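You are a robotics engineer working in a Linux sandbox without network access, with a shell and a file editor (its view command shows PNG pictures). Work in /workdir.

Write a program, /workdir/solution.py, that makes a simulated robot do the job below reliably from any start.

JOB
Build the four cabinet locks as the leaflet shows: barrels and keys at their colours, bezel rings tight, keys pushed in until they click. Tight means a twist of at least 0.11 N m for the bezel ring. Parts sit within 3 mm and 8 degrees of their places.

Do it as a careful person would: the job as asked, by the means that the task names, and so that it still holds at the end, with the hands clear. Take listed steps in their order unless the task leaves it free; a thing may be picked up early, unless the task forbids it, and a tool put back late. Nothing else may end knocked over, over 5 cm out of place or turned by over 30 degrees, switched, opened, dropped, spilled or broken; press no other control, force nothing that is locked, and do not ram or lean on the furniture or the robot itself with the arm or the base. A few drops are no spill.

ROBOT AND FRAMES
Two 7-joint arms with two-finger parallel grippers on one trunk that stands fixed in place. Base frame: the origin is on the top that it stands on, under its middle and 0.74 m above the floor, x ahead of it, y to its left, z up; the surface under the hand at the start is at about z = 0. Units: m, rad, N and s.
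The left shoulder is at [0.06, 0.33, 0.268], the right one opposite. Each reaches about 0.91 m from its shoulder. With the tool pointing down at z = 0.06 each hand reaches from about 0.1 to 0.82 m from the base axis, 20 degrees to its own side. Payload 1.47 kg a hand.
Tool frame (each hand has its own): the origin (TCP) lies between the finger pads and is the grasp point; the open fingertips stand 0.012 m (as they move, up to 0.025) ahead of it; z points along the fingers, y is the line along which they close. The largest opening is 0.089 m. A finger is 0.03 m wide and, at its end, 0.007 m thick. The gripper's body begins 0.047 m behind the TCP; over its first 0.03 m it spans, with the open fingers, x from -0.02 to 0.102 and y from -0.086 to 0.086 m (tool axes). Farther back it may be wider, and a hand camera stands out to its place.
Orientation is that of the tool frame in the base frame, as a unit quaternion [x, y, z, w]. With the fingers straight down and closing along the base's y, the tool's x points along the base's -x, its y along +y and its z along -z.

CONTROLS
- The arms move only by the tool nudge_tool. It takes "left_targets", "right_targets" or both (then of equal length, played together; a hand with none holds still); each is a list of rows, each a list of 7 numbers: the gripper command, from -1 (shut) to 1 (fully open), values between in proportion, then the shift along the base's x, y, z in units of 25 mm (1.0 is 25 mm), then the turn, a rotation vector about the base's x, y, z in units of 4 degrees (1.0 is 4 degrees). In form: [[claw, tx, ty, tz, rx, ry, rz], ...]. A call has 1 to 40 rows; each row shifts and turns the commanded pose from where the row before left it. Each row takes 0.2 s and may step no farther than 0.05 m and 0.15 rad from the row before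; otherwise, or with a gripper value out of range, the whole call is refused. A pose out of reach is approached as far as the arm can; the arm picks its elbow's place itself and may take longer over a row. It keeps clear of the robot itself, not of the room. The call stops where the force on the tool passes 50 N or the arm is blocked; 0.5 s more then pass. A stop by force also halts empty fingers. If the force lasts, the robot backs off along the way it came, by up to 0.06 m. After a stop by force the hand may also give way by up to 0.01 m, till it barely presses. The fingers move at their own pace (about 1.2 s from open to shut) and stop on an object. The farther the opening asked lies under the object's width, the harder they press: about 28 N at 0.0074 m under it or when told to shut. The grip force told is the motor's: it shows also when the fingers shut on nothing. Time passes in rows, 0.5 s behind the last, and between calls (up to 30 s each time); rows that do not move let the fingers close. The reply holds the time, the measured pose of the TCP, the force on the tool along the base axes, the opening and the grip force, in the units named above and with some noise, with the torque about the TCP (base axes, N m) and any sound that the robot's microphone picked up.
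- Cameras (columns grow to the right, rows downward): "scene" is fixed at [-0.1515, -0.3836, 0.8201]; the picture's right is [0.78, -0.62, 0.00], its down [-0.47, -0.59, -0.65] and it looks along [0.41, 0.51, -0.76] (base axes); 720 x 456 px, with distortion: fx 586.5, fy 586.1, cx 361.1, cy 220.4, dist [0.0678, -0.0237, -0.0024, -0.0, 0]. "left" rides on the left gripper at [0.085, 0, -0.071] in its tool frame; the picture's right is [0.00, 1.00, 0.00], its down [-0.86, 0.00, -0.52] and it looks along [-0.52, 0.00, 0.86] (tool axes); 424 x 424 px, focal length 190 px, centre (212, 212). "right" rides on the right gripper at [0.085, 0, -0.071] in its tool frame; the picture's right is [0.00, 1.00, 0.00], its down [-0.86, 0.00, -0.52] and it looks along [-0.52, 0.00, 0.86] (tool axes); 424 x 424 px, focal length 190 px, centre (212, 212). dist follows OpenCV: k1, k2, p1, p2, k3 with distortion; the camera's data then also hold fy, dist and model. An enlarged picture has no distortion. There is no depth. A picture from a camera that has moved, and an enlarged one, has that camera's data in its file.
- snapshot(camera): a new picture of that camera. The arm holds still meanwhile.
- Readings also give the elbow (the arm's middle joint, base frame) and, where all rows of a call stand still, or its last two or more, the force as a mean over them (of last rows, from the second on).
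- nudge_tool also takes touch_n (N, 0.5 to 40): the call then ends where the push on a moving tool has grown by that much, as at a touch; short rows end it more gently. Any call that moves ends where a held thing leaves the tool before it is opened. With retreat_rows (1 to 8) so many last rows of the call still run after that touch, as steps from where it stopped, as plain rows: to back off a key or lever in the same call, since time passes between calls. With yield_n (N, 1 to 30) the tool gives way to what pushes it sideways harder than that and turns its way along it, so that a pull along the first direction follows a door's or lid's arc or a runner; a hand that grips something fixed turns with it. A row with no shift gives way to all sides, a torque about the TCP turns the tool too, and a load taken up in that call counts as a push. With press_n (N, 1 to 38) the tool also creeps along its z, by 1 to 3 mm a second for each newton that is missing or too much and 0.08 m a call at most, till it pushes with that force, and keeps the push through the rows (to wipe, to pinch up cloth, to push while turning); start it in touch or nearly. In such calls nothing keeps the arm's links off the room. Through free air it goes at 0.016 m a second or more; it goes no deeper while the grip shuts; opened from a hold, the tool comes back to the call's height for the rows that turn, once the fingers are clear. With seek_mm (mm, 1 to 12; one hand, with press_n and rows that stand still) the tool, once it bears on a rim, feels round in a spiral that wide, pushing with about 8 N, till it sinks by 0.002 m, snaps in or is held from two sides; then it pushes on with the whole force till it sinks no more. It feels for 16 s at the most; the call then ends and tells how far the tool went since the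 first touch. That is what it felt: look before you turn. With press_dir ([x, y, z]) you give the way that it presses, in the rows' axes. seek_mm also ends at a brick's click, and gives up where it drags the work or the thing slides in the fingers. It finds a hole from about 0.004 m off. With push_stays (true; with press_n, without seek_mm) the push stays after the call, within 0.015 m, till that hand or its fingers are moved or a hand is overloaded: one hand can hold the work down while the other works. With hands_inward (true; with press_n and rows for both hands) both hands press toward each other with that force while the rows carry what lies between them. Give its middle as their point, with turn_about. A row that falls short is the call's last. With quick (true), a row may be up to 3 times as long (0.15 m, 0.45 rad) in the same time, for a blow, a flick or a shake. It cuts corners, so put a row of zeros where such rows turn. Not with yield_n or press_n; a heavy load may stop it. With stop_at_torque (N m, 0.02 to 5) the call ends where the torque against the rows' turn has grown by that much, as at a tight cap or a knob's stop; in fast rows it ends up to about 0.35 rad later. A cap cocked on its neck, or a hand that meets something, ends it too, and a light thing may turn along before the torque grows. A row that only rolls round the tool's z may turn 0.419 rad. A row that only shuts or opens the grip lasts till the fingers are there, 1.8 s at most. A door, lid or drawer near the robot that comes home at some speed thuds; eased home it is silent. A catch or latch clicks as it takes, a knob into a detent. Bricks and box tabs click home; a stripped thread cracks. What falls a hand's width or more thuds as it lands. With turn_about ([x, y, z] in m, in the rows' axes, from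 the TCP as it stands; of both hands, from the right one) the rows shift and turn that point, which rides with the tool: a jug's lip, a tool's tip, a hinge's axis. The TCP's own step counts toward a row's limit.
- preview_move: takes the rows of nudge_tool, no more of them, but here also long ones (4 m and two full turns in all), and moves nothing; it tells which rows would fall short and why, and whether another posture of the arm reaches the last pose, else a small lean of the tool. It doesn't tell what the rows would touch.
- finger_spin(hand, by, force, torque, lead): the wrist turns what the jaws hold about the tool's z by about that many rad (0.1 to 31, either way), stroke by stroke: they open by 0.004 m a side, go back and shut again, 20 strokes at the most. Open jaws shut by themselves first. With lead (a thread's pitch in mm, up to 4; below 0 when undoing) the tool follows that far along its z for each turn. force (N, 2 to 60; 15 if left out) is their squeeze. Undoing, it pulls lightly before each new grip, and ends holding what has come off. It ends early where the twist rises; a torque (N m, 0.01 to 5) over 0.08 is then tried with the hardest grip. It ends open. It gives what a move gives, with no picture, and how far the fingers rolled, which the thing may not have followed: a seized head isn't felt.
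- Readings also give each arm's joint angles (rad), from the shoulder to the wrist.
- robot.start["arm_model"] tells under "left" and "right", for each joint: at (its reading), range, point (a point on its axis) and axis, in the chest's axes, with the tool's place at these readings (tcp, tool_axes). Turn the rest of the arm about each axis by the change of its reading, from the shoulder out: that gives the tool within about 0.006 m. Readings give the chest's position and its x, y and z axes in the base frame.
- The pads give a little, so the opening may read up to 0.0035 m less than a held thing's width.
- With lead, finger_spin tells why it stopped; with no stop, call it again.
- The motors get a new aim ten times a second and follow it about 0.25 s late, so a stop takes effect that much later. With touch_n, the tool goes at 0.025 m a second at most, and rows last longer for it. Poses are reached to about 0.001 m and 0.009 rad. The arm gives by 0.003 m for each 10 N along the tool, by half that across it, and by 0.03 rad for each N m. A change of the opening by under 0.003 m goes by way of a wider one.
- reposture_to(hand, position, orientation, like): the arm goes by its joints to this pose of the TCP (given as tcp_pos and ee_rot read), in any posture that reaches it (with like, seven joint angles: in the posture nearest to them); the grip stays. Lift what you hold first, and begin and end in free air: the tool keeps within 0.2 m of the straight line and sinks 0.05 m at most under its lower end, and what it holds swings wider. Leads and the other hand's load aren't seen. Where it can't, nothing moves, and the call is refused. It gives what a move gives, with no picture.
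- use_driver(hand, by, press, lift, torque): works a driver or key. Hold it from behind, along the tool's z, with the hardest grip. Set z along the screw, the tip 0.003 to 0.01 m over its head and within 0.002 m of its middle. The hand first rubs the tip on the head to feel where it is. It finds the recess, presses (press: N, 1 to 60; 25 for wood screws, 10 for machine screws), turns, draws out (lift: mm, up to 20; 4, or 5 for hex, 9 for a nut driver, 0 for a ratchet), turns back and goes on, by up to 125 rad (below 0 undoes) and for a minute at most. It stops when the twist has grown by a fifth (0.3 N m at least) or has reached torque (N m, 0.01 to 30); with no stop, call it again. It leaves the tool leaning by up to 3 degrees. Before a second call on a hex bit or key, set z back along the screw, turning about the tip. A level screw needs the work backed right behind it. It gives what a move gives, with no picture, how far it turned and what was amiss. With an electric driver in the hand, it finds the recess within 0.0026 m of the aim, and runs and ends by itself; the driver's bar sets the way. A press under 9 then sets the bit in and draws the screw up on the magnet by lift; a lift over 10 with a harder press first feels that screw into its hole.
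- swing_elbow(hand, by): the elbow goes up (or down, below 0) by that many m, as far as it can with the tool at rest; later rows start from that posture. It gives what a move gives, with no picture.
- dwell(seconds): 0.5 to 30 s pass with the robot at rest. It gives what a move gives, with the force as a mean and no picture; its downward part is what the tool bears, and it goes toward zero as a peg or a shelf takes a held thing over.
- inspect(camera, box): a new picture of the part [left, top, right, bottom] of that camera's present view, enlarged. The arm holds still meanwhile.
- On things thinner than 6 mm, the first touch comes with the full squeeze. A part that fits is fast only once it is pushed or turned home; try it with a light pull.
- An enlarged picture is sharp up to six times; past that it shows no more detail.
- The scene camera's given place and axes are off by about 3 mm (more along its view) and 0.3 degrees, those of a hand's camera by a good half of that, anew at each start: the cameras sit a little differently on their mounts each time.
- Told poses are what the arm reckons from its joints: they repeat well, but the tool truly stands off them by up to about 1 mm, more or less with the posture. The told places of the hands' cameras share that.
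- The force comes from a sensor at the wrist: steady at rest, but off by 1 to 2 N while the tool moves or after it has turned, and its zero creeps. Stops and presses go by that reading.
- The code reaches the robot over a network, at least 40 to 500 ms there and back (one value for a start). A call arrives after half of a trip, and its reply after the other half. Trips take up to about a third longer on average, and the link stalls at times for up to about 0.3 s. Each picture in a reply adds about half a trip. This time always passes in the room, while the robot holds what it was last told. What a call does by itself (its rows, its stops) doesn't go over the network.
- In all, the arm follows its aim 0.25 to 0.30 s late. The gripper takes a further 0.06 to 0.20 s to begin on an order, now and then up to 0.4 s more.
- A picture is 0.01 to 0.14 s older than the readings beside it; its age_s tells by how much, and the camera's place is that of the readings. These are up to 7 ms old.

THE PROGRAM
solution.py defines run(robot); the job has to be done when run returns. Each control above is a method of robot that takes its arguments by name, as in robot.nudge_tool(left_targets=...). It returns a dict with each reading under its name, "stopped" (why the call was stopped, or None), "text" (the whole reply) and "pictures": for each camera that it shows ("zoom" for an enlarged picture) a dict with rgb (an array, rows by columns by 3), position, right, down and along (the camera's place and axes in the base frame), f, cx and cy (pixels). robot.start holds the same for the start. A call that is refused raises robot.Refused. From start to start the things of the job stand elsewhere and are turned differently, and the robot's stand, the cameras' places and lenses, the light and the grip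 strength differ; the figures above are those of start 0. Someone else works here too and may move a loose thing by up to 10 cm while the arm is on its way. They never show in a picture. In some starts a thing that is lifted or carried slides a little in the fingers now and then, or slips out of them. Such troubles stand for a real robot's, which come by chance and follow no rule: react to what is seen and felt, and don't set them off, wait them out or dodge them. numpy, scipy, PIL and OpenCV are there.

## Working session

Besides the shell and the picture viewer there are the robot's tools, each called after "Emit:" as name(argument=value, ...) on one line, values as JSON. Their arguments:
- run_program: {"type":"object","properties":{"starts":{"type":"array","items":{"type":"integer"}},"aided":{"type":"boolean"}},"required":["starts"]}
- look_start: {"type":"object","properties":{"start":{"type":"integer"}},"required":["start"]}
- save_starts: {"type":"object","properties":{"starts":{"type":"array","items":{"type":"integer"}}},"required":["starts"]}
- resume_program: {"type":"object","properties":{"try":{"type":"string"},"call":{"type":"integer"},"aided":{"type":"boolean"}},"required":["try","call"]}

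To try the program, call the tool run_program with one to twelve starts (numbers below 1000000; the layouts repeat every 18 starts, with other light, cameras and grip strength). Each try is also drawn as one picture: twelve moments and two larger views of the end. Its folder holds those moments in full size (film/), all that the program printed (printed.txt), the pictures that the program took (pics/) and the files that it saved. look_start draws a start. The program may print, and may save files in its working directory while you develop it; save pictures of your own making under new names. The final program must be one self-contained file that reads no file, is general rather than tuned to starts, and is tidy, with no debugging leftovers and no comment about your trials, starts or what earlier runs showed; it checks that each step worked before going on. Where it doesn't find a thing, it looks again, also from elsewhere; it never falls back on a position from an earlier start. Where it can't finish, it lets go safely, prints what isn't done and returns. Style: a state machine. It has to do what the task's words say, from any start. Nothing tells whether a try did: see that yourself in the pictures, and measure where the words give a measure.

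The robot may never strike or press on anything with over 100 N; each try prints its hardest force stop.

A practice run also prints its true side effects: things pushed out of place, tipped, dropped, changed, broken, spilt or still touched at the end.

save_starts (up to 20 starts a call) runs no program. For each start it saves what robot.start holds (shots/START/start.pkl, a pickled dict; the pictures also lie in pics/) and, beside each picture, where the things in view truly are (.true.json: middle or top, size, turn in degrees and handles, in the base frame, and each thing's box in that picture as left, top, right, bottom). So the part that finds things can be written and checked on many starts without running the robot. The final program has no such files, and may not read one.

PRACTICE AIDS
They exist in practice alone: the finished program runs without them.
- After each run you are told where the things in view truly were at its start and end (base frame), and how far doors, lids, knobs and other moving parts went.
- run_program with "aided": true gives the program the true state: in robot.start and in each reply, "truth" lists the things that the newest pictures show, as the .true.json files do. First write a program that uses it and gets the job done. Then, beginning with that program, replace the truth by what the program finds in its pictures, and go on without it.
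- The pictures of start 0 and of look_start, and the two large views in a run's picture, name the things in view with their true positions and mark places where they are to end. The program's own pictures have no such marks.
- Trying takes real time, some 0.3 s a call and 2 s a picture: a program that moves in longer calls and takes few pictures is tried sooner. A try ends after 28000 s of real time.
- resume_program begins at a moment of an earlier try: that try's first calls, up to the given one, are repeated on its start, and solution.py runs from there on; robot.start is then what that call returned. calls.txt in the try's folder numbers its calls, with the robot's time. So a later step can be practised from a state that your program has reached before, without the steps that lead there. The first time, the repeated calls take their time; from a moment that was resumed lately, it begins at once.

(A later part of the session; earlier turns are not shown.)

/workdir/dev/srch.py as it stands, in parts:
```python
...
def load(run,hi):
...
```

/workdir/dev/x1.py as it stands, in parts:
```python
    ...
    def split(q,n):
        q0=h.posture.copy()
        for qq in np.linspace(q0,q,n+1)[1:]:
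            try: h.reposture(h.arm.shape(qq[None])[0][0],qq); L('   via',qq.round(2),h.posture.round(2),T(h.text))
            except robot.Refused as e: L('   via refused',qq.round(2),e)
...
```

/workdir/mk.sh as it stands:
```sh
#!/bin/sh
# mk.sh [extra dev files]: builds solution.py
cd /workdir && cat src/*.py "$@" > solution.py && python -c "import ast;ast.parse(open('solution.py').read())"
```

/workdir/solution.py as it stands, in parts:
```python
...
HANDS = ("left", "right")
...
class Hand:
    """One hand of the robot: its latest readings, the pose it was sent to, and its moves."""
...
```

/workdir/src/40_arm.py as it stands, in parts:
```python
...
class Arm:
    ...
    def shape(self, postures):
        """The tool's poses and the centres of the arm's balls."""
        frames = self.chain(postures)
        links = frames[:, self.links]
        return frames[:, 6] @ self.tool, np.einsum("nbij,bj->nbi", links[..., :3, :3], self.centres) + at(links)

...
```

View /workdir/runs/034_start152/film.png

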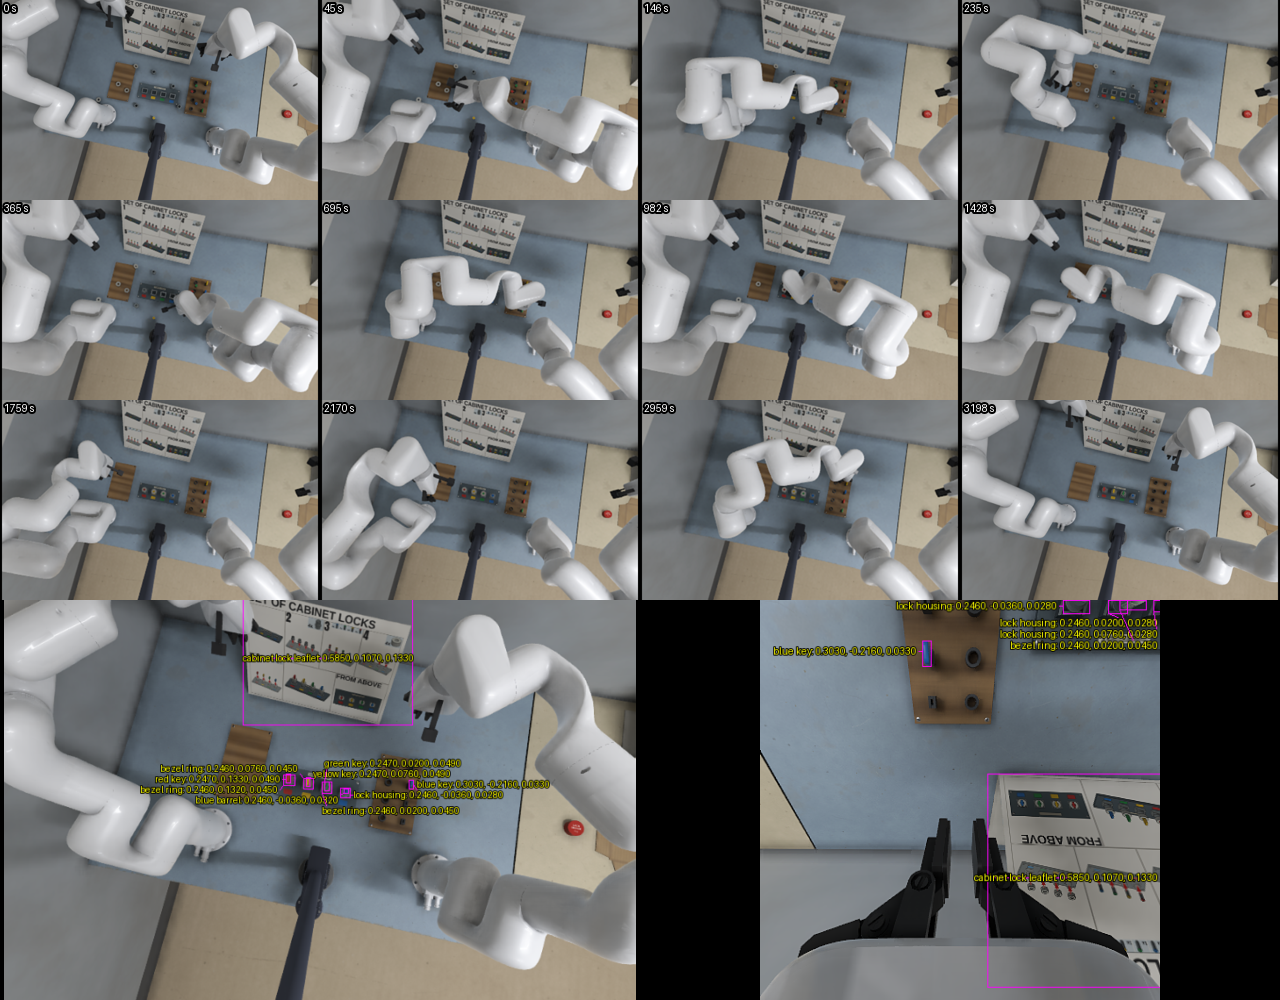

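```bash
cd /workdir; cp -r src /tmp/src_034; cp solution.py /tmp/solution_034.py; ls runs/034_start152; ls runs/034_start152/pics | wc -l;  ls runs/034_start152/pics | head; head -c 1500 runs/034_start152/calls.txt; cat runs/034_start152/printed.txt; df -h /workdir | tail -1
```

```text
calls.txt
film
film.png
pics
printed.txt
solution.py
876
000_left.json
000_left.png
000_right.json
000_right.png
000_scene.json
000_scene.png
007_zoom.json
007_zoom.png
010_zoom.json
010_zoom.png
1 4.3 s reposture_to
2 6.2 s reposture_to
3 11.5 s reposture_to
4 12.7 s dwell
5 12.9 s inspect
6 14.9 s reposture_to
7 16.1 s dwell
8 16.3 s inspect
9 18.4 s reposture_to
10 19.6 s dwell
11 19.9 s inspect
12 23.3 s reposture_to
13 24.6 s dwell
14 24.8 s inspect
15 26.7 s reposture_to
16 27.9 s dwell
17 28.2 s inspect
18 29.8 s reposture_to
19 31.0 s dwell
20 31.2 s inspect
21 33.4 s reposture_to
22 34.6 s dwell
23 34.8 s inspect
24 36.8 s reposture_to
25 38.0 s dwell
26 38.2 s inspect
27 40.2 s reposture_to
28 41.5 s dwell
29 41.7 s inspect
30 44.0 s reposture_to
31 45.2 s dwell
32 45.4 s inspect
33 47.3 s reposture_to
34 48.5 s dwell
35 48.8 s inspect
36 51.0 s reposture_to
37 52.2 s dwell
38 52.5 s inspect
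39 54.5 s nudge_tool
40 56.3 s nudge_tool
41 69.0 s reposture_to
42 70.2 s dwell
43 70.5 s inspect
44 74.0 s reposture_to
45 75.3 s dwell
46 75.5 s inspect
47 79.1 s reposture_to
48 80.4 s dwell
49 80.6 s inspect
50 82.2 s reposture_to
51 83.4 s dwell
52 83.6 s inspect
53 87.2 s reposture_to
54 88.5 s dwell
55 88.7 s inspect
56 92.3 s reposture_to
57 93.5 s dwell
58 93.7 s inspect
59 97.2 s reposture_to
60 99.6 s reposture_to
61 100.8 s dwell
62 101.0 s inspect
63 104.6 s reposture_to
64 105.9 s dwell
65 106.1 s inspect
66 109.7 s reposture_to
67 110.9 s dwell
68 111.1 s inspect
69 112.8 s reposture_to
70 114.0 s dwell
71 114.2 s inspect
72 117.9 s reposture_to
73 119.1 s dwell
74 119.3 s inspect
75 123.0 s reposture_to
76 124.2 s dwell
77 124.4 s inspect
78 146.4 s repoNot done: the blue lock lacks its bezel ring, key (the bezel ring was not found).
/dev/vda        252G   11G   71G  13% /
```

```bash
cd /workdir; cat runs/034_start152/pics/007_zoom.json; python - <<'E'
import json,glob,numpy as np
d='runs/034_start152'
calls={int(l.split()[0]):l.split()[1:] for l in open(d+'/calls.txt')}
fs=sorted(glob.glob(d+'/pics/*_zoom.json'),key=lambda f:int(f.split('/')[-1].split('_')[0]))
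ins=[n for n in calls if calls[n][2]=='inspect']
print(len(fs),len(ins))
for f,n in zip(fs,ins):
    j=json.load(open(f)); p=np.array(j['position']); 
    w=j.get('width',448)
    a=np.array(j['along'])+np.array(j['right'])*(w/2-j['cx'])/j['f']+np.array(j['down'])*(w/2-j['cy'])/j['f']
    s=p+a*(0.01-p[2])/a[2]
    if s[1]>0.3 and s[0]<0.22: print(f.split('/')[-1],n,calls[n][0],(p*1000).round(),(s*1000).round()[:2],round(j['f']))
E
ls runs/034_start152/film; grep -n finger_spin runs/034_start152/calls.txt
```

```text
{"position": [0.2017, -0.1514, 0.3579], "right": [0.0587, -0.9129, 0.404], "down": [-0.9622, 0.0561, 0.2668], "along": [-0.2663, -0.4044, -0.875], "f": 584.3, "cx": 215.1, "cy": 215.1, "age_s": 0.03}435 435
039_zoom.json 32 45.4 [201. 152. 359.] [104. 303.] 584
159_zoom.json 131 229.6 [237. 468. 152.] [138. 381.] 1034
164_zoom.json 135 237.1 [181. 373. 194.] [144. 388.] 1034
681_zoom.json 627 1137.4 [278. 458. 122.] [138. 384.] 1034
690_zoom.json 636 1153.4 [236. 468. 151.] [139. 385.] 1034
696_zoom.json 641 1164.5 [223. 344. 177.] [140. 378.] 1034
702_zoom.json 647 1181.1 [188. 272. 388.] [150. 393.] 584
707_zoom.json 652 1190.9 [296. 328. 167.] [153. 326.] 1034
711_zoom.json 656 1198.3 [182. 319. 200.] [149. 349.] 1034
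753_zoom.json 697 1264.2 [200. 153. 360.] [ 84. 321.] 584
958_zoom.json 897 1638.4 [207. 362. 405.] [182. 428.] 584
1176_zoom.json 1110 2086.8 [189. 271. 389.] [151. 392.] 584
1180_zoom.json 1114 2095.1 [296. 328. 166.] [152. 326.] 1034
1184_zoom.json 1118 2103.7 [182. 319. 201.] [150. 349.] 1034
1226_zoom.json 1159 2171.0 [200. 152. 359.] [ 83. 320.] 584
1447_zoom.json 1377 2594.1 [207. 362. 405.] [182. 428.] 584
1596_zoom.json 1524 2913.4 [308. 340. 167.] [165. 338.] 1034
1599_zoom.json 1527 2917.5 [248. 440. 166.] [179. 314.] 1034
00_0s.png
01_45s.png
02_146s.png
03_235s.png
04_365s.png
05_695s.png
06_982s.png
07_1428s.png
08_1759s.png
09_2170s.png
10_2959s.png
11_3198s.png
537:537 861.0 s finger_spin
575:575 981.7 s finger_spin
614:614 1096.3 s finger_spin
615:615 1119.9 s finger_spin
```

```bash
cd /workdir; sed -n 620,660p runs/034_start152/calls.txt; python - <<'E'
import cv2,numpy as np
d='runs/034_start152/pics/'
ims=[]
for n in (159,164,681,690,696,702,707,711,753,958,1596,1599):
    im=cv2.resize(cv2.imread(d+f'{n:03d}_zoom.png'),(400,400)); cv2.putText(im,str(n),(5,20),0,0.7,(0,255,255),2); ims.append(im)
cv2.imwrite('/tmp/m.png',np.vstack([np.hstack(ims[i:i+4]) for i in (0,4,8)]))
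E
```

```text
620 1127.6 s reposture_to
621 1128.8 s dwell
622 1129.0 s inspect
623 1134.4 s reposture_to
624 1134.6 s preview_move
625 1136.0 s nudge_tool
626 1137.2 s dwell
627 1137.4 s inspect
628 1138.9 s nudge_tool
629 1140.5 s nudge_tool
630 1142.1 s nudge_tool
631 1143.4 s nudge_tool
632 1149.0 s nudge_tool
633 1150.4 s reposture_to
634 1152.0 s nudge_tool
635 1153.2 s dwell
636 1153.4 s inspect
637 1157.7 s reposture_to
638 1161.9 s reposture_to
639 1163.0 s reposture_to
640 1164.3 s dwell
641 1164.5 s inspect
642 1170.5 s reposture_to
643 1174.4 s reposture_to
644 1177.9 s reposture_to
645 1179.7 s nudge_tool
646 1180.9 s dwell
647 1181.1 s inspect
648 1183.2 s nudge_tool
649 1184.6 s nudge_tool
650 1189.5 s reposture_to
651 1190.7 s dwell
652 1190.9 s inspect
653 1193.8 s reposture_to
654 1196.8 s reposture_to
655 1198.1 s dwell
656 1198.3 s inspect
657 1205.2 s reposture_to
658 1207.3 s reposture_to
659 1208.5 s dwell
660 1208.7 s inspect
```

View /tmp/m.png

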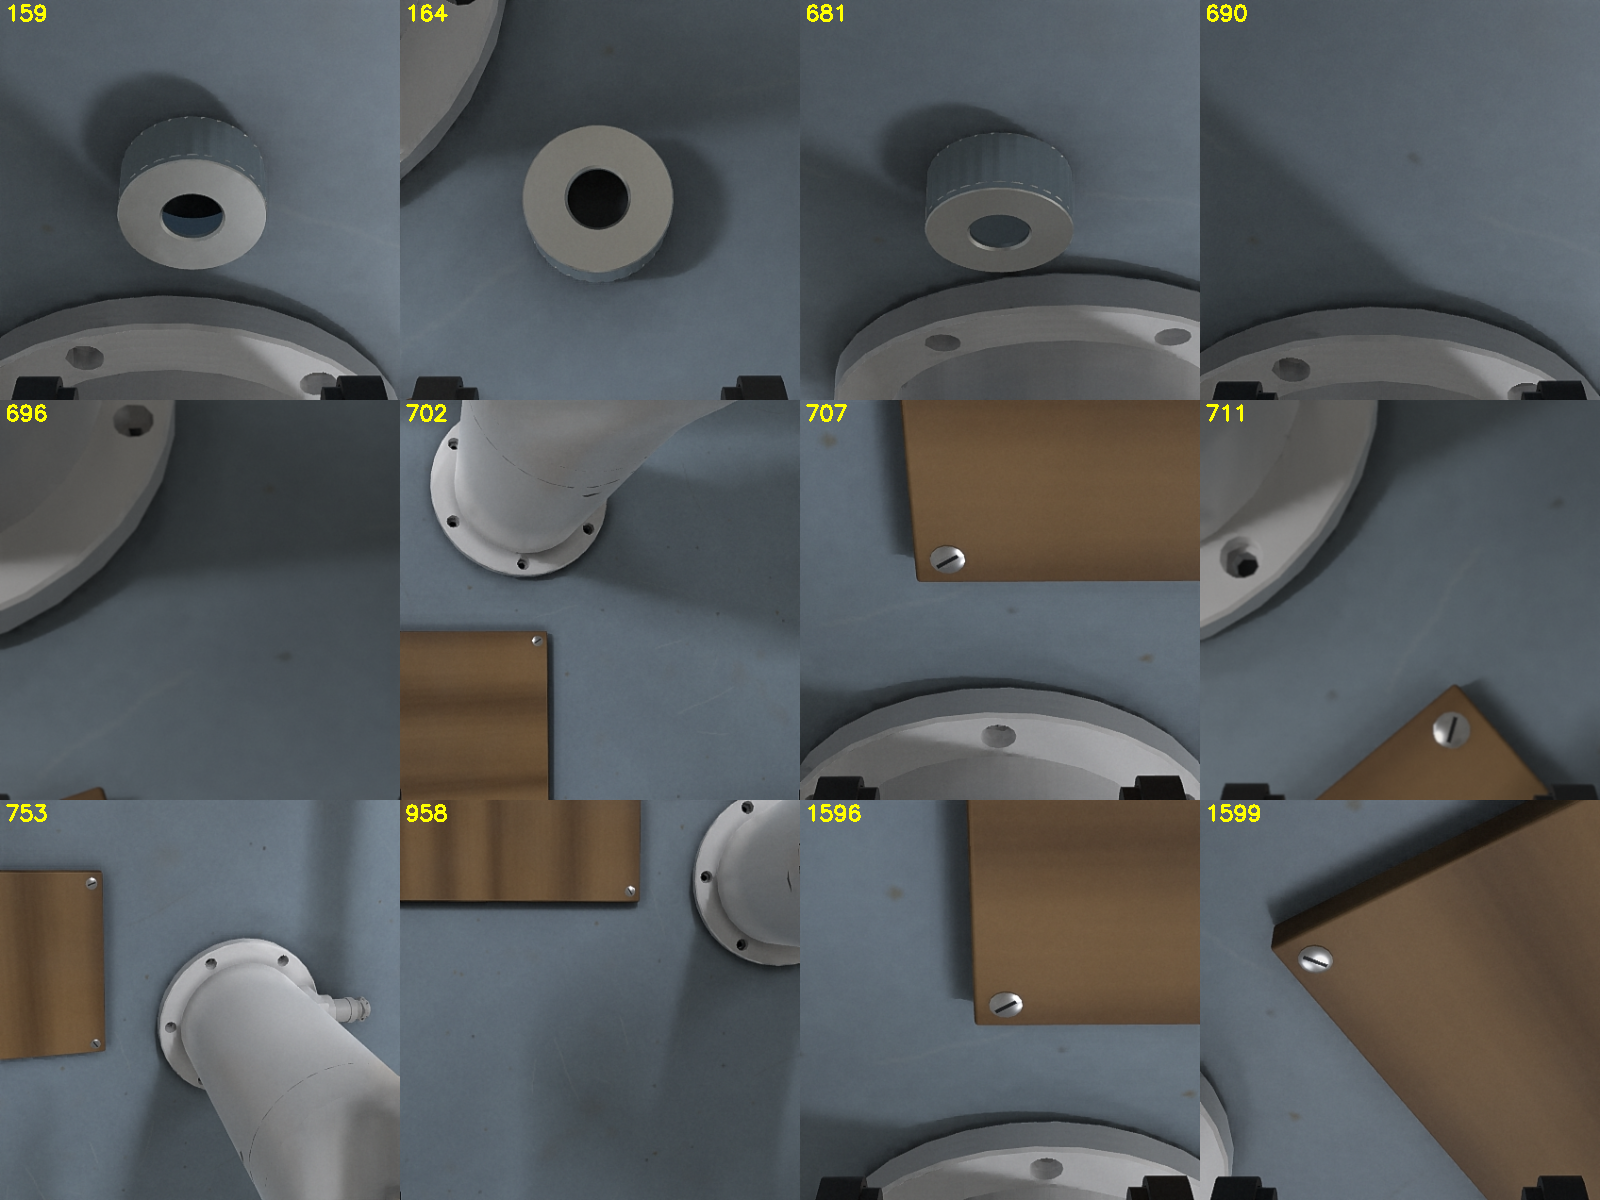

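```bash
cd /workdir; ls dev; cat > dev/x20.py <<'E'

def run(robot):
    hands=[Hand(robot,n) for n in HANDS] if 'arm_model' in robot.start else None
    print(robot.start['text'][:1500])
    for cam in ('left','scene'):
        r=robot.snapshot(camera=cam)
        print(cam,[t for t in r.get('truth',[]) if 'ring' in str(t)])
E
./mk.sh dev/x20.py; sed -i 's/^    hands=\[Hand.*$//' solution.py
```

```text
base0.py
collect.py
dry.py
dryall.sh
ed.py
ev.sh
fake.py
fallen.py
lib.py
ly.sh
lying.py
pk.sh
rnd.py
scramble.py
show.py
srch.py
stats.py
sum.sh
tr.sh
trace.py
trials.py
util.py
x1.py
x2.py
x3.py
x4.py
x5.py
x6.py
x7.py
x8.py
```

Emit:
resume_program(try="034_start152", call=629, aided=true)

```text
start 152: the program ran to its end; ended at 1173 s after 2 calls; force stops 0; side effects: none; picture: runs/035_start152/film.png
truly, at the start (base frame, m): lock housing middle [0.367, 0.103, 0.018], turned 99.0 degrees; red barrel middle [0.293, -0.142, 0.025], turned 86.0 degrees; lock housing middle [0.148, 0.159, 0.018], turned -90.0 degrees; yellow barrel middle [0.098, 0.046, 0.017], turned -134.0 degrees; lock housing middle [0.193, -0.087, 0.018], turned -86.0 degrees; green barrel middle [0.332, -0.16, 0.025], turned -152.0 degrees; lock housing middle [0.304, -0.028, 0.018], turned -109.0 degrees; blue barrel middle [0.228, -0.178, 0.025], turned 157.0 degrees; bezel ring middle [0.139, 0.388, 0.007], turned -115.0 degrees; red key middle [0.249, -0.216, 0.033], turned -90.0 degrees; bezel ring middle [0.226, 0.237, 0.015], turned 117.0 degrees; yellow key middle [0.357, -0.216, 0.033], turned -90.0 degrees; bezel ring middle [0.254, 0.296, 0.015], turned 56.0 degrees; green key middle [0.195, -0.216, 0.033], turned -90.0 degrees; bezel ring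 middle [0.383, 0.221, 0.012], turned -29.0 degrees; blue key middle [0.303, -0.216, 0.033], turned -90.0 degrees
truly, at the end (base frame, m): lock housing middle [0.246, -0.036, 0.028], turned 91.0 degrees; lock housing middle [0.246, 0.02, 0.028], turned -94.0 degrees; green barrel middle [0.246, 0.02, 0.032], turned 115.0 degrees; blue barrel middle [0.245, -0.036, 0.032], turned 87.0 degrees; bezel ring middle [0.139, 0.388, 0.007], turned -115.0 degrees; red key middle [0.249, -0.216, 0.033], turned -90.0 degrees; bezel ring middle [0.246, 0.132, 0.045], turned 106.0 degrees; yellow key middle [0.357, -0.216, 0.033], turned -90.0 degrees; bezel ring middle [0.305, 0.249, 0.015], turned 56.0 degrees; green key middle [0.195, -0.216, 0.033], turned -90.0 degrees; bezel ring middle [0.246, 0.076, 0.045], turned 7.0 degrees; blue key middle [0.303, -0.216, 0.033], turned -90.0 degrees; grease tin middle [0.276, -0.695, 0.01], turned -90.0 degrees; flat box lid flap middle [0.286, -0.783, 0.002], turned to 0.0 degrees (shut 90.0, open 0.0)
truly, parts that move: flat box lid flap turns from 90 (shut) to 0 (open) degrees: 0 at the start, 0 to 0 on the way, 0 at the end
time_s: 1172.5
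left_tcp_pos: [0.1497, 0.3935, 0.0314]
left_ee_rot: [0.939, 0.225, -0.253, 0.058]
left_contact_force: [0.1, 0.2, 0.4]
left_torque: [-0.01, -0.02, 0.01]
left_grip_width: 0.0377
left_grip_force: 0.1
left_joint angles: [-0.541, -0.333, -0.003, 3.046, -0.052, 0.953, -0.033]
left_elbow: [0.0203, 0.306, 0.5619]
right_tcp_pos: [0.3103, -0.53, 0.348]
right_ee_rot: [0.966, 0.26, 0.0, 0.001]
right_contact_force: [-0.6, 0.1, 0.1]
right_torque: [-0.01, -0.09, 0.0]
right_grip_width: 0.0432
right_grip_force: 0.1
right_joint angles: [-0.639, -0.534, -0.024, 2.19, -0.012, 1.485, -1.185]
right_elbow: [-0.0241, -0.2691, 0.5471]
left joints allow a turn about the tool's z of: [0.349, -0.698]
chest position: [-0.0002, -0.0, 0.2679]
chest axes: [[1.0, 0.0, 0.0], [0.0, 1.0, 0.0], [0.0, 0.0, 1.0]]
left [{'name': 'bezel ring', 'centre': [0.139, 0.388, 0.007], 'size': [0.029, 0.029, 0.013], 'yaw': -115.0, 'tilt': 0, 'foot_top_z': [0.0, 0.013]}, {'name': 'bezel ring', 'centre': [0.246, 0.132, 0.045], 'size': [0.029, 0.029, 0.013], 'yaw': 106.0, 'tilt': 0, 'foot_top_z': [0.038, 0.051]}, {'name': 'bezel ring', 'centre': [0.305, 0.249, 0.015], 'size': [0.029, 0.029, 0.013], 'yaw': 56.0, 'tilt': 0, 'foot_top_z': [0.008, 0.021]}, {'name': 'bezel ring', 'centre': [0.246, 0.076, 0.045], 'size': [0.029, 0.029, 0.013], 'yaw': 7.0, 'tilt': 0, 'foot_top_z': [0.038, 0.051]}]
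scene [{'name': 'bezel ring', 'centre': [0.139, 0.388, 0.007], 'size': [0.029, 0.029, 0.013], 'yaw': -115.0, 'tilt': 0, 'foot_top_z': [0.0, 0.013]}, {'name': 'bezel ring', 'centre': [0.246, 0.132, 0.045], 'size': [0.029, 0.029, 0.013], 'yaw': 106.0, 'tilt': 0, 'foot_top_z': [0.038, 0.051]}, {'name': 'bezel ring', 'centre': [0.305, 0.249, 0.015], 'size': [0.029, 0.029, 0.013], 'yaw': 56.0, 'tilt': 0, 'foot_top_z': [0.008, 0.021]}, {'name': 'bezel ring', 'centre': [0.246, 0.076, 0.045], 'size': [0.029, 0.029, 0.013], 'yaw': 7.0, 'tilt': 0, 'foot_top_z': [0.038, 0.051]}]
```

```bash
cd /workdir; ./mk.sh; python - <<'E'
import cv2,numpy as np,glob
ims=[]
for f in sorted(glob.glob('runs/034_start152/film/*'))[3:]:
    im=cv2.imread(f); h,w=im.shape[:2]
    im=cv2.resize(im[int(.3*h):int(.85*h),int(.08*w):int(.5*w)],(520,430),interpolation=cv2.INTER_CUBIC); cv2.putText(im,f[-12:],(5,20),0,0.7,(0,255,255),2); ims.append(im)
print(h,w)
cv2.imwrite('/tmp/m.png',np.vstack([np.hstack(ims[i:i+3]) for i in (0,3,6)]))
E
```

```text
400 640
```

View /tmp/m.png

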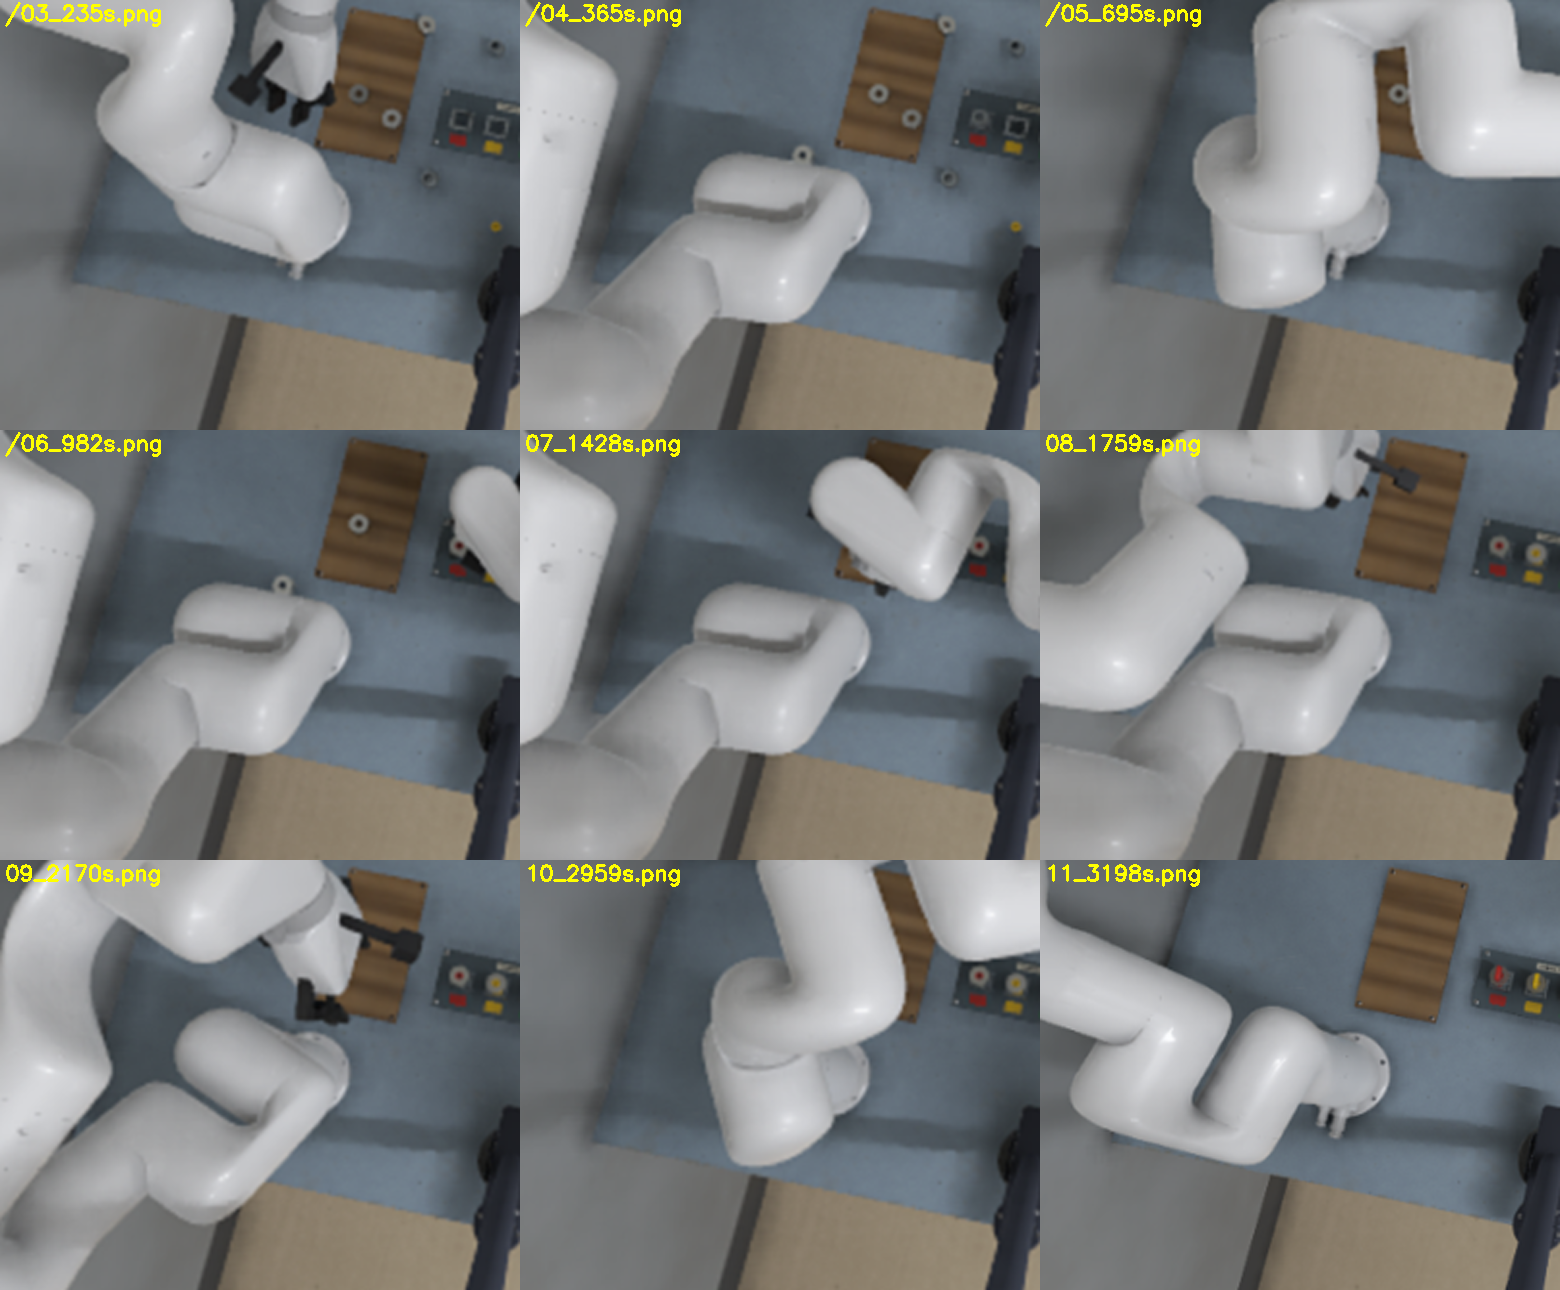

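```bash
cd /workdir; cat dev/lib.py dev/fake.py dev/dry.py dev/rnd.py; cat dev/lying.py dev/ly.sh
```

```text
import sys,glob,pickle,time,json
sys.path[:0]=['/workdir/dev','/workdir']
for _f in sorted(glob.glob('/workdir/src/*.py')): exec(compile(open(_f).read(),_f,'exec'))
from mont import mont
np.set_printoptions(precision=4,suppress=True,linewidth=200)
def mkview(p,mount=np.eye(4)):
    c=np.eye(4); c[:3]=np.array([p[k] for k in('right','down','along','position')]).T
    return View(p['rgb'],c@mount,p['f'],(p['cx'],p['cy']))
def loadpic(f):
    f=f[:-4] if f.endswith('.png') else f
    d=json.load(open(f+'.json')); d['rgb']=cv2.imread(f+'.png')[:,:,::-1].copy(); return d
def draw(view,items,centre=None,size=0.06,out=420,text=''):
    """items: (shape,pose)"""
    if centre is None: c=view.size/2-.5; half=view.size[0]/2
    else: c=view.project(centre); half=size/2/view.grain(centre)
    s=out/2/half; M=np.array([[s,0,out/2-s*c[0]],[0,s,out/2-s*c[1]]])
    im=cv2.warpAffine(view.rgb[:,:,::-1].astype(np.float32),M,(out,out),flags=cv2.INTER_CUBIC).clip(0,255)
    im=(255*(im/max(im.max(),1))**.75).astype(np.uint8).copy()
    for k,(sh,po) in enumerate(items):
        for u in view.edges(sh,po)[1]:
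            u=M@[*u,1]; cv2.circle(im,(int(u[0]*16),int(u[1]*16)),12,[(0,0,255),(0,255,0),(255,0,255),(0,255,255)][k%4],-1,cv2.LINE_AA,4)
    cv2.putText(im,text,(3,14),0,.5,(0,255,255)); return im
def tune(make,params,cases,firm,rounds=3,step=0.15,fixed=()):
    """cases: list of [views,pose]; maximises support over dims"""
    def total(p,keep=False):
        sh=make(**p); s=[]
        for c in cases:
            po=fit(c[0],sh,c[2] if len(c)>2 else c[1],firm,(0.8,0.5),start=c[1]); s.append(support(c[0],sh,po))
            if keep: c[1]=po
        return np.mean(s)
    for r in range(rounds):
        for k in params:
            if k in fixed: continue
            d=np.array([-2,-1,0,1,2])*step; v=[total({**params,k:params[k]+x}) for x in d]
            a,b,_=np.polyfit(d,v,2); params[k]=round(float(params[k]+(np.clip(-b/2/a,d[0],d[-1]) if a<0 else d[np.argmax(v)])),2)
        print(round(total(params,True),3),params,flush=True)
    return params
class FakeRobot:
    class Refused(Exception): pass
    def __init__(s,i): s.start=pickle.load(open(f'/workdir/shots/{i}/start.pkl','rb'))
def layout(i):
    T=[]
    for c in ('scene','left','right'):
        d=json.load(open(f'/workdir/shots/{i}/pics/000_{c}.true.json')); d=d if isinstance(d,list) else d[[k for k in d if isinstance(d[k],list)][0]]
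        for t in d:
            if not any(u['name']==t['name'] and u['centre']==t['centre'] for u in T): T.append(t)
    return T
RUNS=(38,40,43,44,45,48,49,50,52)
def load10(n):
    truth,log,sk,F=pickle.load(open(f'/workdir/runs/010_start{n}/log.pkl','rb'))
    for e in log: e['v']=View(e['rgb'],e['told']@sk[e['hand']],e['f'],e['c'],e['screens'])
    for h in HANDS:
        g=np.median([e['v'].tones(carry(F,np.array([[x,y,10] for x in(-12,0,12,22) for y in(-56,0,56)])*MM)) for e in log if e['tag']=='calib' and e['hand']==h],(0,1))
        for e in log:
            if e['hand']==h: e['v'].grey=g
    return truth,log,F
def kind_of(name):
    k=[k for k in (HOUSINGS,BARRELS,RINGS,KEYS) if k.name in name]; return (k[0],name.split()[0] if k[0].paint is not None else None) if k else (None,None)
def floor_of(F):
    fl=np.zeros(MAP_SIZE,np.float32); x,y,_=at(F)
    for p in [raised(oblong(.228,.128,0,(x+.029,y+s*.235)),.008) for s in(-1,1)]+[carry(F,p) for p in FIXTURE.pieces()]: stamp(fl,p)
    return fl
ORDER=(HOUSINGS,BARRELS,RINGS,KEYS)
def views_of(run):
    f=open(glob.glob(f'/workdir/runs/{run}*/views.pkl')[0],'rb'); out=[]
    while True:
        try: e=pickle.load(f)
        except EOFError: return out
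        e['v']=View(cv2.imdecode(e.pop('jpg'),1),e['cam'],e['f'],e['c'],e['screens'],e['grey']); out.append(e)
# kinematic stand-in for the robot, to try the planner offline
def fake(i,verbose=False):
    r=FakeRobot(i); H=[Hand(r,n) for n in HANDS]; S=Scout(H); S.moves=[]
    def rp(self,pose,posture):
        self.pose=self.aim=pose; self.posture=posture; S.moves.append((self.name,pose,posture))
        if verbose: print('   rep',self.name,at(pose),posture.round(2))
    Hand.can_follow=lambda s,p:True; Hand.reposture=rp; Hand.photo=lambda self,p,f:(self.name,self.pose,self.posture)
    return H,S
def fake_bench(i,S,ly=0):
    T=layout(i); N=['green key','red key','blue key','yellow key']; k=[t for t in T if t['name'] in N][0]
    x=k['centre'][0]+0.051-0.054*N.index(k['name']); y=k['centre'][1]+.2645
    g=globals(); old={n:g[n] for n in('find_fixture','mark_colours','find_boards','find_leaflet')}
    g['find_fixture']=lambda v:shift([x,y,0]); g['mark_colours']=lambda v,f:list(COLOURS)
    g['find_boards']=lambda v:[raised(oblong(.228,.128,0,(x+.029,y+s*.235)),.008) for s in(-1,1)]
    LF={2:(.466,.138,0),4:(.495,-.09,7.5),7:(.497,-.11,-3.5),8:(.47,.108,-2),9:(.4825,-.208,11),12:(.51,0,0),13:(.508,.031,0),14:(.517,-.058,-6),16:(.486,-.142,0),5:(.5,-.17,0),10:(.5,0,0)}.get(i,(x+.205,y,0))
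    g['find_leaflet']=lambda v:shift([LF[0],LF[1],0])@turn(Z,LF[2]); S.map_bench([]); g.update(old)
    return T
exec(open('/workdir/dev/lib.py').read()); exec(open('/workdir/dev/fake.py').read())
def glide(self,t,*a,**k):
    q,ok=self.arm.solve(t[None],self.posture[None]); assert ok[0] or True
    self.pose=self.aim=t; self.posture=q[0]; self.stopped=None
Hand.glide=glide
def so(self,o): self.opening=o; self.width=o or self.width-PLAY
Hand.set_opening=so; Hand.screw=lambda *a,**k:True
def feel(self,t,*a): glide(self,t); return 0
Hand.feel=feel
sight=lambda h,p,r:(Part(*p.sort,p.pose,1),None)
def measure_load(h):
    s=angle(h.held[:3,2],at(h.mount)-at(h.held)); k=h.load.kind
    return k is KEYS or (k is HOUSINGS and 25<s<70) or (k is BARRELS and s<70)
fit_spin=lambda v,s,p,pl:(1,p)
def check(self):
    l=self.lock; l.pending=None; l.stack.append(Part(l.step.built,l.needs()[0][1],l.place(l.step.end))); self.scout.fixed.append(l.stack[-1]); self.scout.refresh(); return State.CHOOSE
Job.check=check
rel=Job.release
def release(self,h):
    self.dropped=self.hand.load and Part(*self.hand.load.sort,shift(.003*Z)@self.hand.pose@self.hand.held,1); rel(self,h)
Job.release=release
rg=Job.reach_grasp
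def reach_grasp(self,p):
    t0=time.time(); g,w=rg(self,p); h=inv(g)@p.pose
    if tilt(h)<179 or abs(h[0,3])>.001 or time.time()-t0>2: print('   ',p,(at(p.pose)*1000).round(),f'tilt {tilt(p.pose):.0f}',self.hand.name,f'tooltilt {180-tilt(g):.0f} pitch {np.degrees(np.arctan2(-h[0,2],-h[2,2])):.0f}',(at(h)*1000).round(1),w,f'{time.time()-t0:.1f}s')
    return g,w
Job.reach_grasp=reach_grasp
af=Job.after
def after(self,t): print('    MISHAP',t); return af(self,t)
Job.after=after
CR=[0]; hop0=Room.hop
def hop(s,h,p,q,*a):
    CR[0]+=s.cramped(h,q); return hop0(s,h,p,q,*a)
Room.hop=hop
for i in [int(a) for a in sys.argv[1:]]:
    H,S=fake(i); J=Job(H[0].robot); J.hands,J.scout,J.room,J.hand=H,S,S.room,H[0]
    for h in H: h.set_opening(.03)
    T=fake_bench(i,S); print(i); t0=time.time()
    n=[r for r in RUNS if r%18==i]; log=load10(n[0])[1] if n else []
    for t in T:
        k,c=kind_of(t['name'])
        if not k: continue
        po=shift(np.array(t['centre'])+[0,0,.015*(k is KEYS)])@turn(Z,t['yaw']+90*(k is KEYS))
        if t['tilt']>5:
            V=[e['v'] for e in log if e['tag']==t['name'] and norm(e['point']-t['centre'])<.01]
            if V: po=S.identify(V[:2],at(po),[(k,c)]).pose
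            else:
                a=raised(circle(.014),0); d=-(a*height_at(S.room.floor,at(po)+a)[:,None]).sum(0); po=shift(at(po))@turn(Z,heading(d))@turn(Y,t['tilt'])
        S.note(Part(k,c,po,1))
    S.fixed+=[Part(CUPS,None,S.fixture@shift([x,-.205,.015])) for x in(-.051,.003,.057,.111)]; S.refresh()
    def survey():
        J.locks=[Lock(c,S.fixture@shift(y*MM*Y)) for c,y in zip(S.colours,NEST_ROW)]; return State.CHOOSE
    J.survey=survey
    def ex(p,w):
        if getattr(J,'dropped',None): print('    aside',J.dropped,(at(J.dropped.pose)*1000).round()); S.note(J.dropped); J.dropped=None
    S.examine=ex; S.hunt=lambda *a:False; S.overviews=lambda s:[]
    J.run(); print('  ',[l.done for l in J.locks],len(S.moves),'moves',CR,'cramped',f'{time.time()-t0:.0f}s')
# dry planning on random layouts
src=open('/workdir/dev/dry.py').read(); exec(src[:src.index('for i in [int')]); Job.reach_grasp=rg
POOL=collections.defaultdict(list)
for i in range(18):
    H,S=fake(i); T=fake_bench(i,S)
    for t in T:
        k,c=kind_of(t['name'])
        if k and k is not KEYS: POOL[k].append(np.array(t['centre'])-at(S.fixture))
def one(seed):
    rng=np.random.default_rng(seed); i=int(rng.integers(18)); H,S=fake(i); J=Job(H[0].robot); J.hands,J.scout,J.room,J.hand=H,S,S.room,H[0]; log=[f'{seed} L{i}']
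    for h in H: h.set_opening(.03); h.posture=h.rest; h.pose=h.aim=h.rest_pose
    T=fake_bench(i,S); J.locks=[Lock(c,S.fixture@shift(y*MM*Y)) for c,y in zip(S.colours,NEST_ROW)]
    for c,x in zip(('green','red','blue','yellow'),(-.051,.003,.057,.111)):
        S.note(Part(KEYS,c,S.fixture@shift([x,-.2645,.048]),1)); S.fixed.append(Part(CUPS,None,S.fixture@shift([x,-.205,.015])))
    S.refresh()
    for k,c in [(HOUSINGS,None)]*4+[(BARRELS,c) for c in COLOURS]+[(RINGS,None)]*4:
        while True:
            p=(POOL[k][rng.integers(len(POOL[k]))]+at(S.fixture)+rng.normal(0,.012,3))*[1,1,0]; pts=k.points*1.1+p
            u=height_at(S.room.heights[0],np.r_[pts,[p]]); f=height_at(S.room.floor,pts)
            if u.max()==f.min()<.02 and ((pts+.017*Z)@S.room.leaflet[:,:3].T-S.room.leaflet[:,3]).max(1).min()>0: break
        S.note(Part(k,c,shift(p+(f.min()-k.foot)*Z),1))
    def ex(pt,w):
        d=getattr(J,'dropped',None); J.dropped=None
        if d and not d.among(S.fixed):
            if tilt(d.pose)>45: d.pose=shift(-d.level()*Z)@d.pose
            S.note(d)
        elif J.part not in S.parts: S.note(J.part)
    S.examine=ex; S.hunt=lambda *a:True; S.overviews=lambda s:[]; J.survey=lambda:State.CHOOSE; J.finish=lambda:State.DONE
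    def aft(t):
        m=f'!{t} {(at(J.part.pose)*1000).round()[:2]}'.replace('no hand can reach ','')
        if m not in log: log.append(m)
        return af(J,t)
    dr=J.drag
    def drag():
        r=dr(); q=J.part; v=J.last_seen-at(q.pose); log.append(f'D {q}{(at(q.pose)*1000).round()[:2]}{(v*1000).round()[:2]}'); q.pose=shift(v)@q.pose; q.pose=shift((height_at(S.room.floor,at(q.pose))-q.level())*Z)@q.pose; return r
    J.drag=drag; J.after=aft; J.run(); return log,all(l.done==4 for l in J.locks)
n=0; seeds=eval(sys.argv[1])
for seed in seeds:
    log,ok=one(seed); n+=ok
    print(*log,ok,flush=True)
print(n,'of',len(seeds))
src=open('/workdir/dev/dry.py').read(); exec(src[:src.index('for i in [int')])
import io,contextlib
if 'g' not in sys.argv[3:]: Job.reach_grasp=rg
def one(seed,kind):
    rng=np.random.default_rng(seed); i=int(rng.integers(18)); H,S=fake(i); J=Job(H[0].robot); J.hands,J.scout,J.room,J.hand=H,S,S.room,H[0]
    for h in H: h.set_opening(.03); h.posture=h.rest; h.pose=h.aim=h.rest_pose
    T=fake_bench(i,S); n=ORDER.index(kind); k=int(rng.integers(4)); log=[]
    J.locks=[Lock(c,S.fixture@shift(y*MM*Y)) for c,y in zip(S.colours,NEST_ROW)]
    for t in T:
        kk,c=kind_of(t['name'])
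        if kk: S.note(Part(kk,c,shift(np.array(t['centre'])+[0,0,.015*(kk is KEYS)])@turn(Z,t['yaw']+90*(kk is KEYS)),1))
    S.fixed+=[Part(CUPS,None,S.fixture@shift([x,-.205,.015])) for x in(-.051,.003,.057,.111)]
    for j,l in enumerate(J.locks):
        while l.done<n+(j<k):
            p=[p for p in S.parts if p.sort==l.needs()[0]]; S.parts=[q for q in S.parts if not p or q is not p[0]]
            l.stack.append(Part(l.step.built,None,l.place(l.step.end))); S.fixed.append(l.stack[-1])
    lock=J.locks[k]; c=[p for p in S.parts if p.sort==lock.needs()[0]]
    if not c: return None
    for p in c: S.forget(p)
    for _ in range(500):
        po=shift(at(c[0].pose)*[1,1,0]+np.r_[rng.normal(0,.035,2),0])@turn(Z,rng.uniform(0,360))@turn(Y,{KEYS:90,BARRELS:88,HOUSINGS:rng.choice([100,73]),RINGS:180}[kind])@turn(Z,90*(kind is KEYS))
        pts=np.concatenate([carry(po,p) for p in kind.pieces]); u=height_at(S.room.heights[0],np.r_[pts,[at(po)],(pts+at(po))/2]); f=height_at(S.room.floor,pts)
        if u.max()==f.min()<.02 and (pts@S.room.leaflet[:,:3].T-S.room.leaflet[:,3]).max(1).min()>0: break
    p=Part(*lock.needs()[0],po,1); p.pose=shift((f.max()-p.level()+rng.normal(0,.0005))*Z)@po@turn(Z,rng.normal(0,4))@turn(X,rng.normal(0,2.5)); S.note(p)
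    log.append(f'{seed} L{i} {lock.colour} {(at(po)*1000).round()[:2]} h{heading(po[:3,2]):.0f}')
    def ex(pt,w):
        d=getattr(J,'dropped',None); J.dropped=None
        if d:
            if tilt(d.pose)>45: d.pose=shift(-d.level()*Z)@d.pose@turn(Z,rng.normal(0,4))
            log.append(f'A{tilt(d.pose):.0f}{(at(d.pose)*1000).round()[:2]}'); S.note(d)
        elif J.part not in S.parts: S.note(J.part)
    S.examine=ex; S.hunt=lambda *a:True; S.overviews=lambda s:[]; J.survey=lambda:State.CHOOSE; J.finish=lambda:State.DONE
    def aft(t): log.append('!'+str(t).replace('no hand can reach ','')[:6]); return State.DONE if sum(x[0]=='!' for x in log)>4 else af(J,t)
    def ins():
        if J.lock is lock or kind.paint is None: log.append('OK'); return State.DONE
        J.lock.expect(); J.hand.load=None; J.hand.set_opening(.03); return State.CHECK
    dr=J.drag
    def drag():
        r=dr(); q=J.part; v=J.last_seen-at(q.pose); q.pose=shift(v)@q.pose; q.pose=shift((height_at(S.room.floor,at(q.pose))-q.level())*Z)@q.pose; log.append(f'D{(v*1000).round()[:2]}'); return r
    J.drag=drag
    ch=J.choose; J.choose=lambda:ch() if lock.open else State.DONE
    J.after=aft; J.insert=ins; J.run(); return log
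if __name__=='__main__':
    kind=dict(k=KEYS,b=BARRELS,h=HOUSINGS,r=RINGS)[sys.argv[1]]; R=[]
    for seed in eval(sys.argv[2]):
        r=one(seed,kind)
        if r: R.append(r)
        if r and (r[-1]!='OK' or len(r)>5 or len(sys.argv)>3): print(' '.join(r).replace('. ',' ').replace('.]',']')[:150],flush=True)
    print(kind.name,sum(r[-1]=='OK' for r in R),'of',len(R),'steps',np.mean([len(r)-2 for r in R]).round(2))
#!/bin/sh
# ly.sh kind n [v]
cd /workdir; h=$(($2/2)); (timeout 560 python dev/lying.py $1 "range(0,$h)" $3 > /tmp/a.txt 2>&1 &  timeout 560 python dev/lying.py $1 "range($h,$2)" $3 > /tmp/b.txt 2>&1; wait; cat /tmp/a.txt /tmp/b.txt)
```

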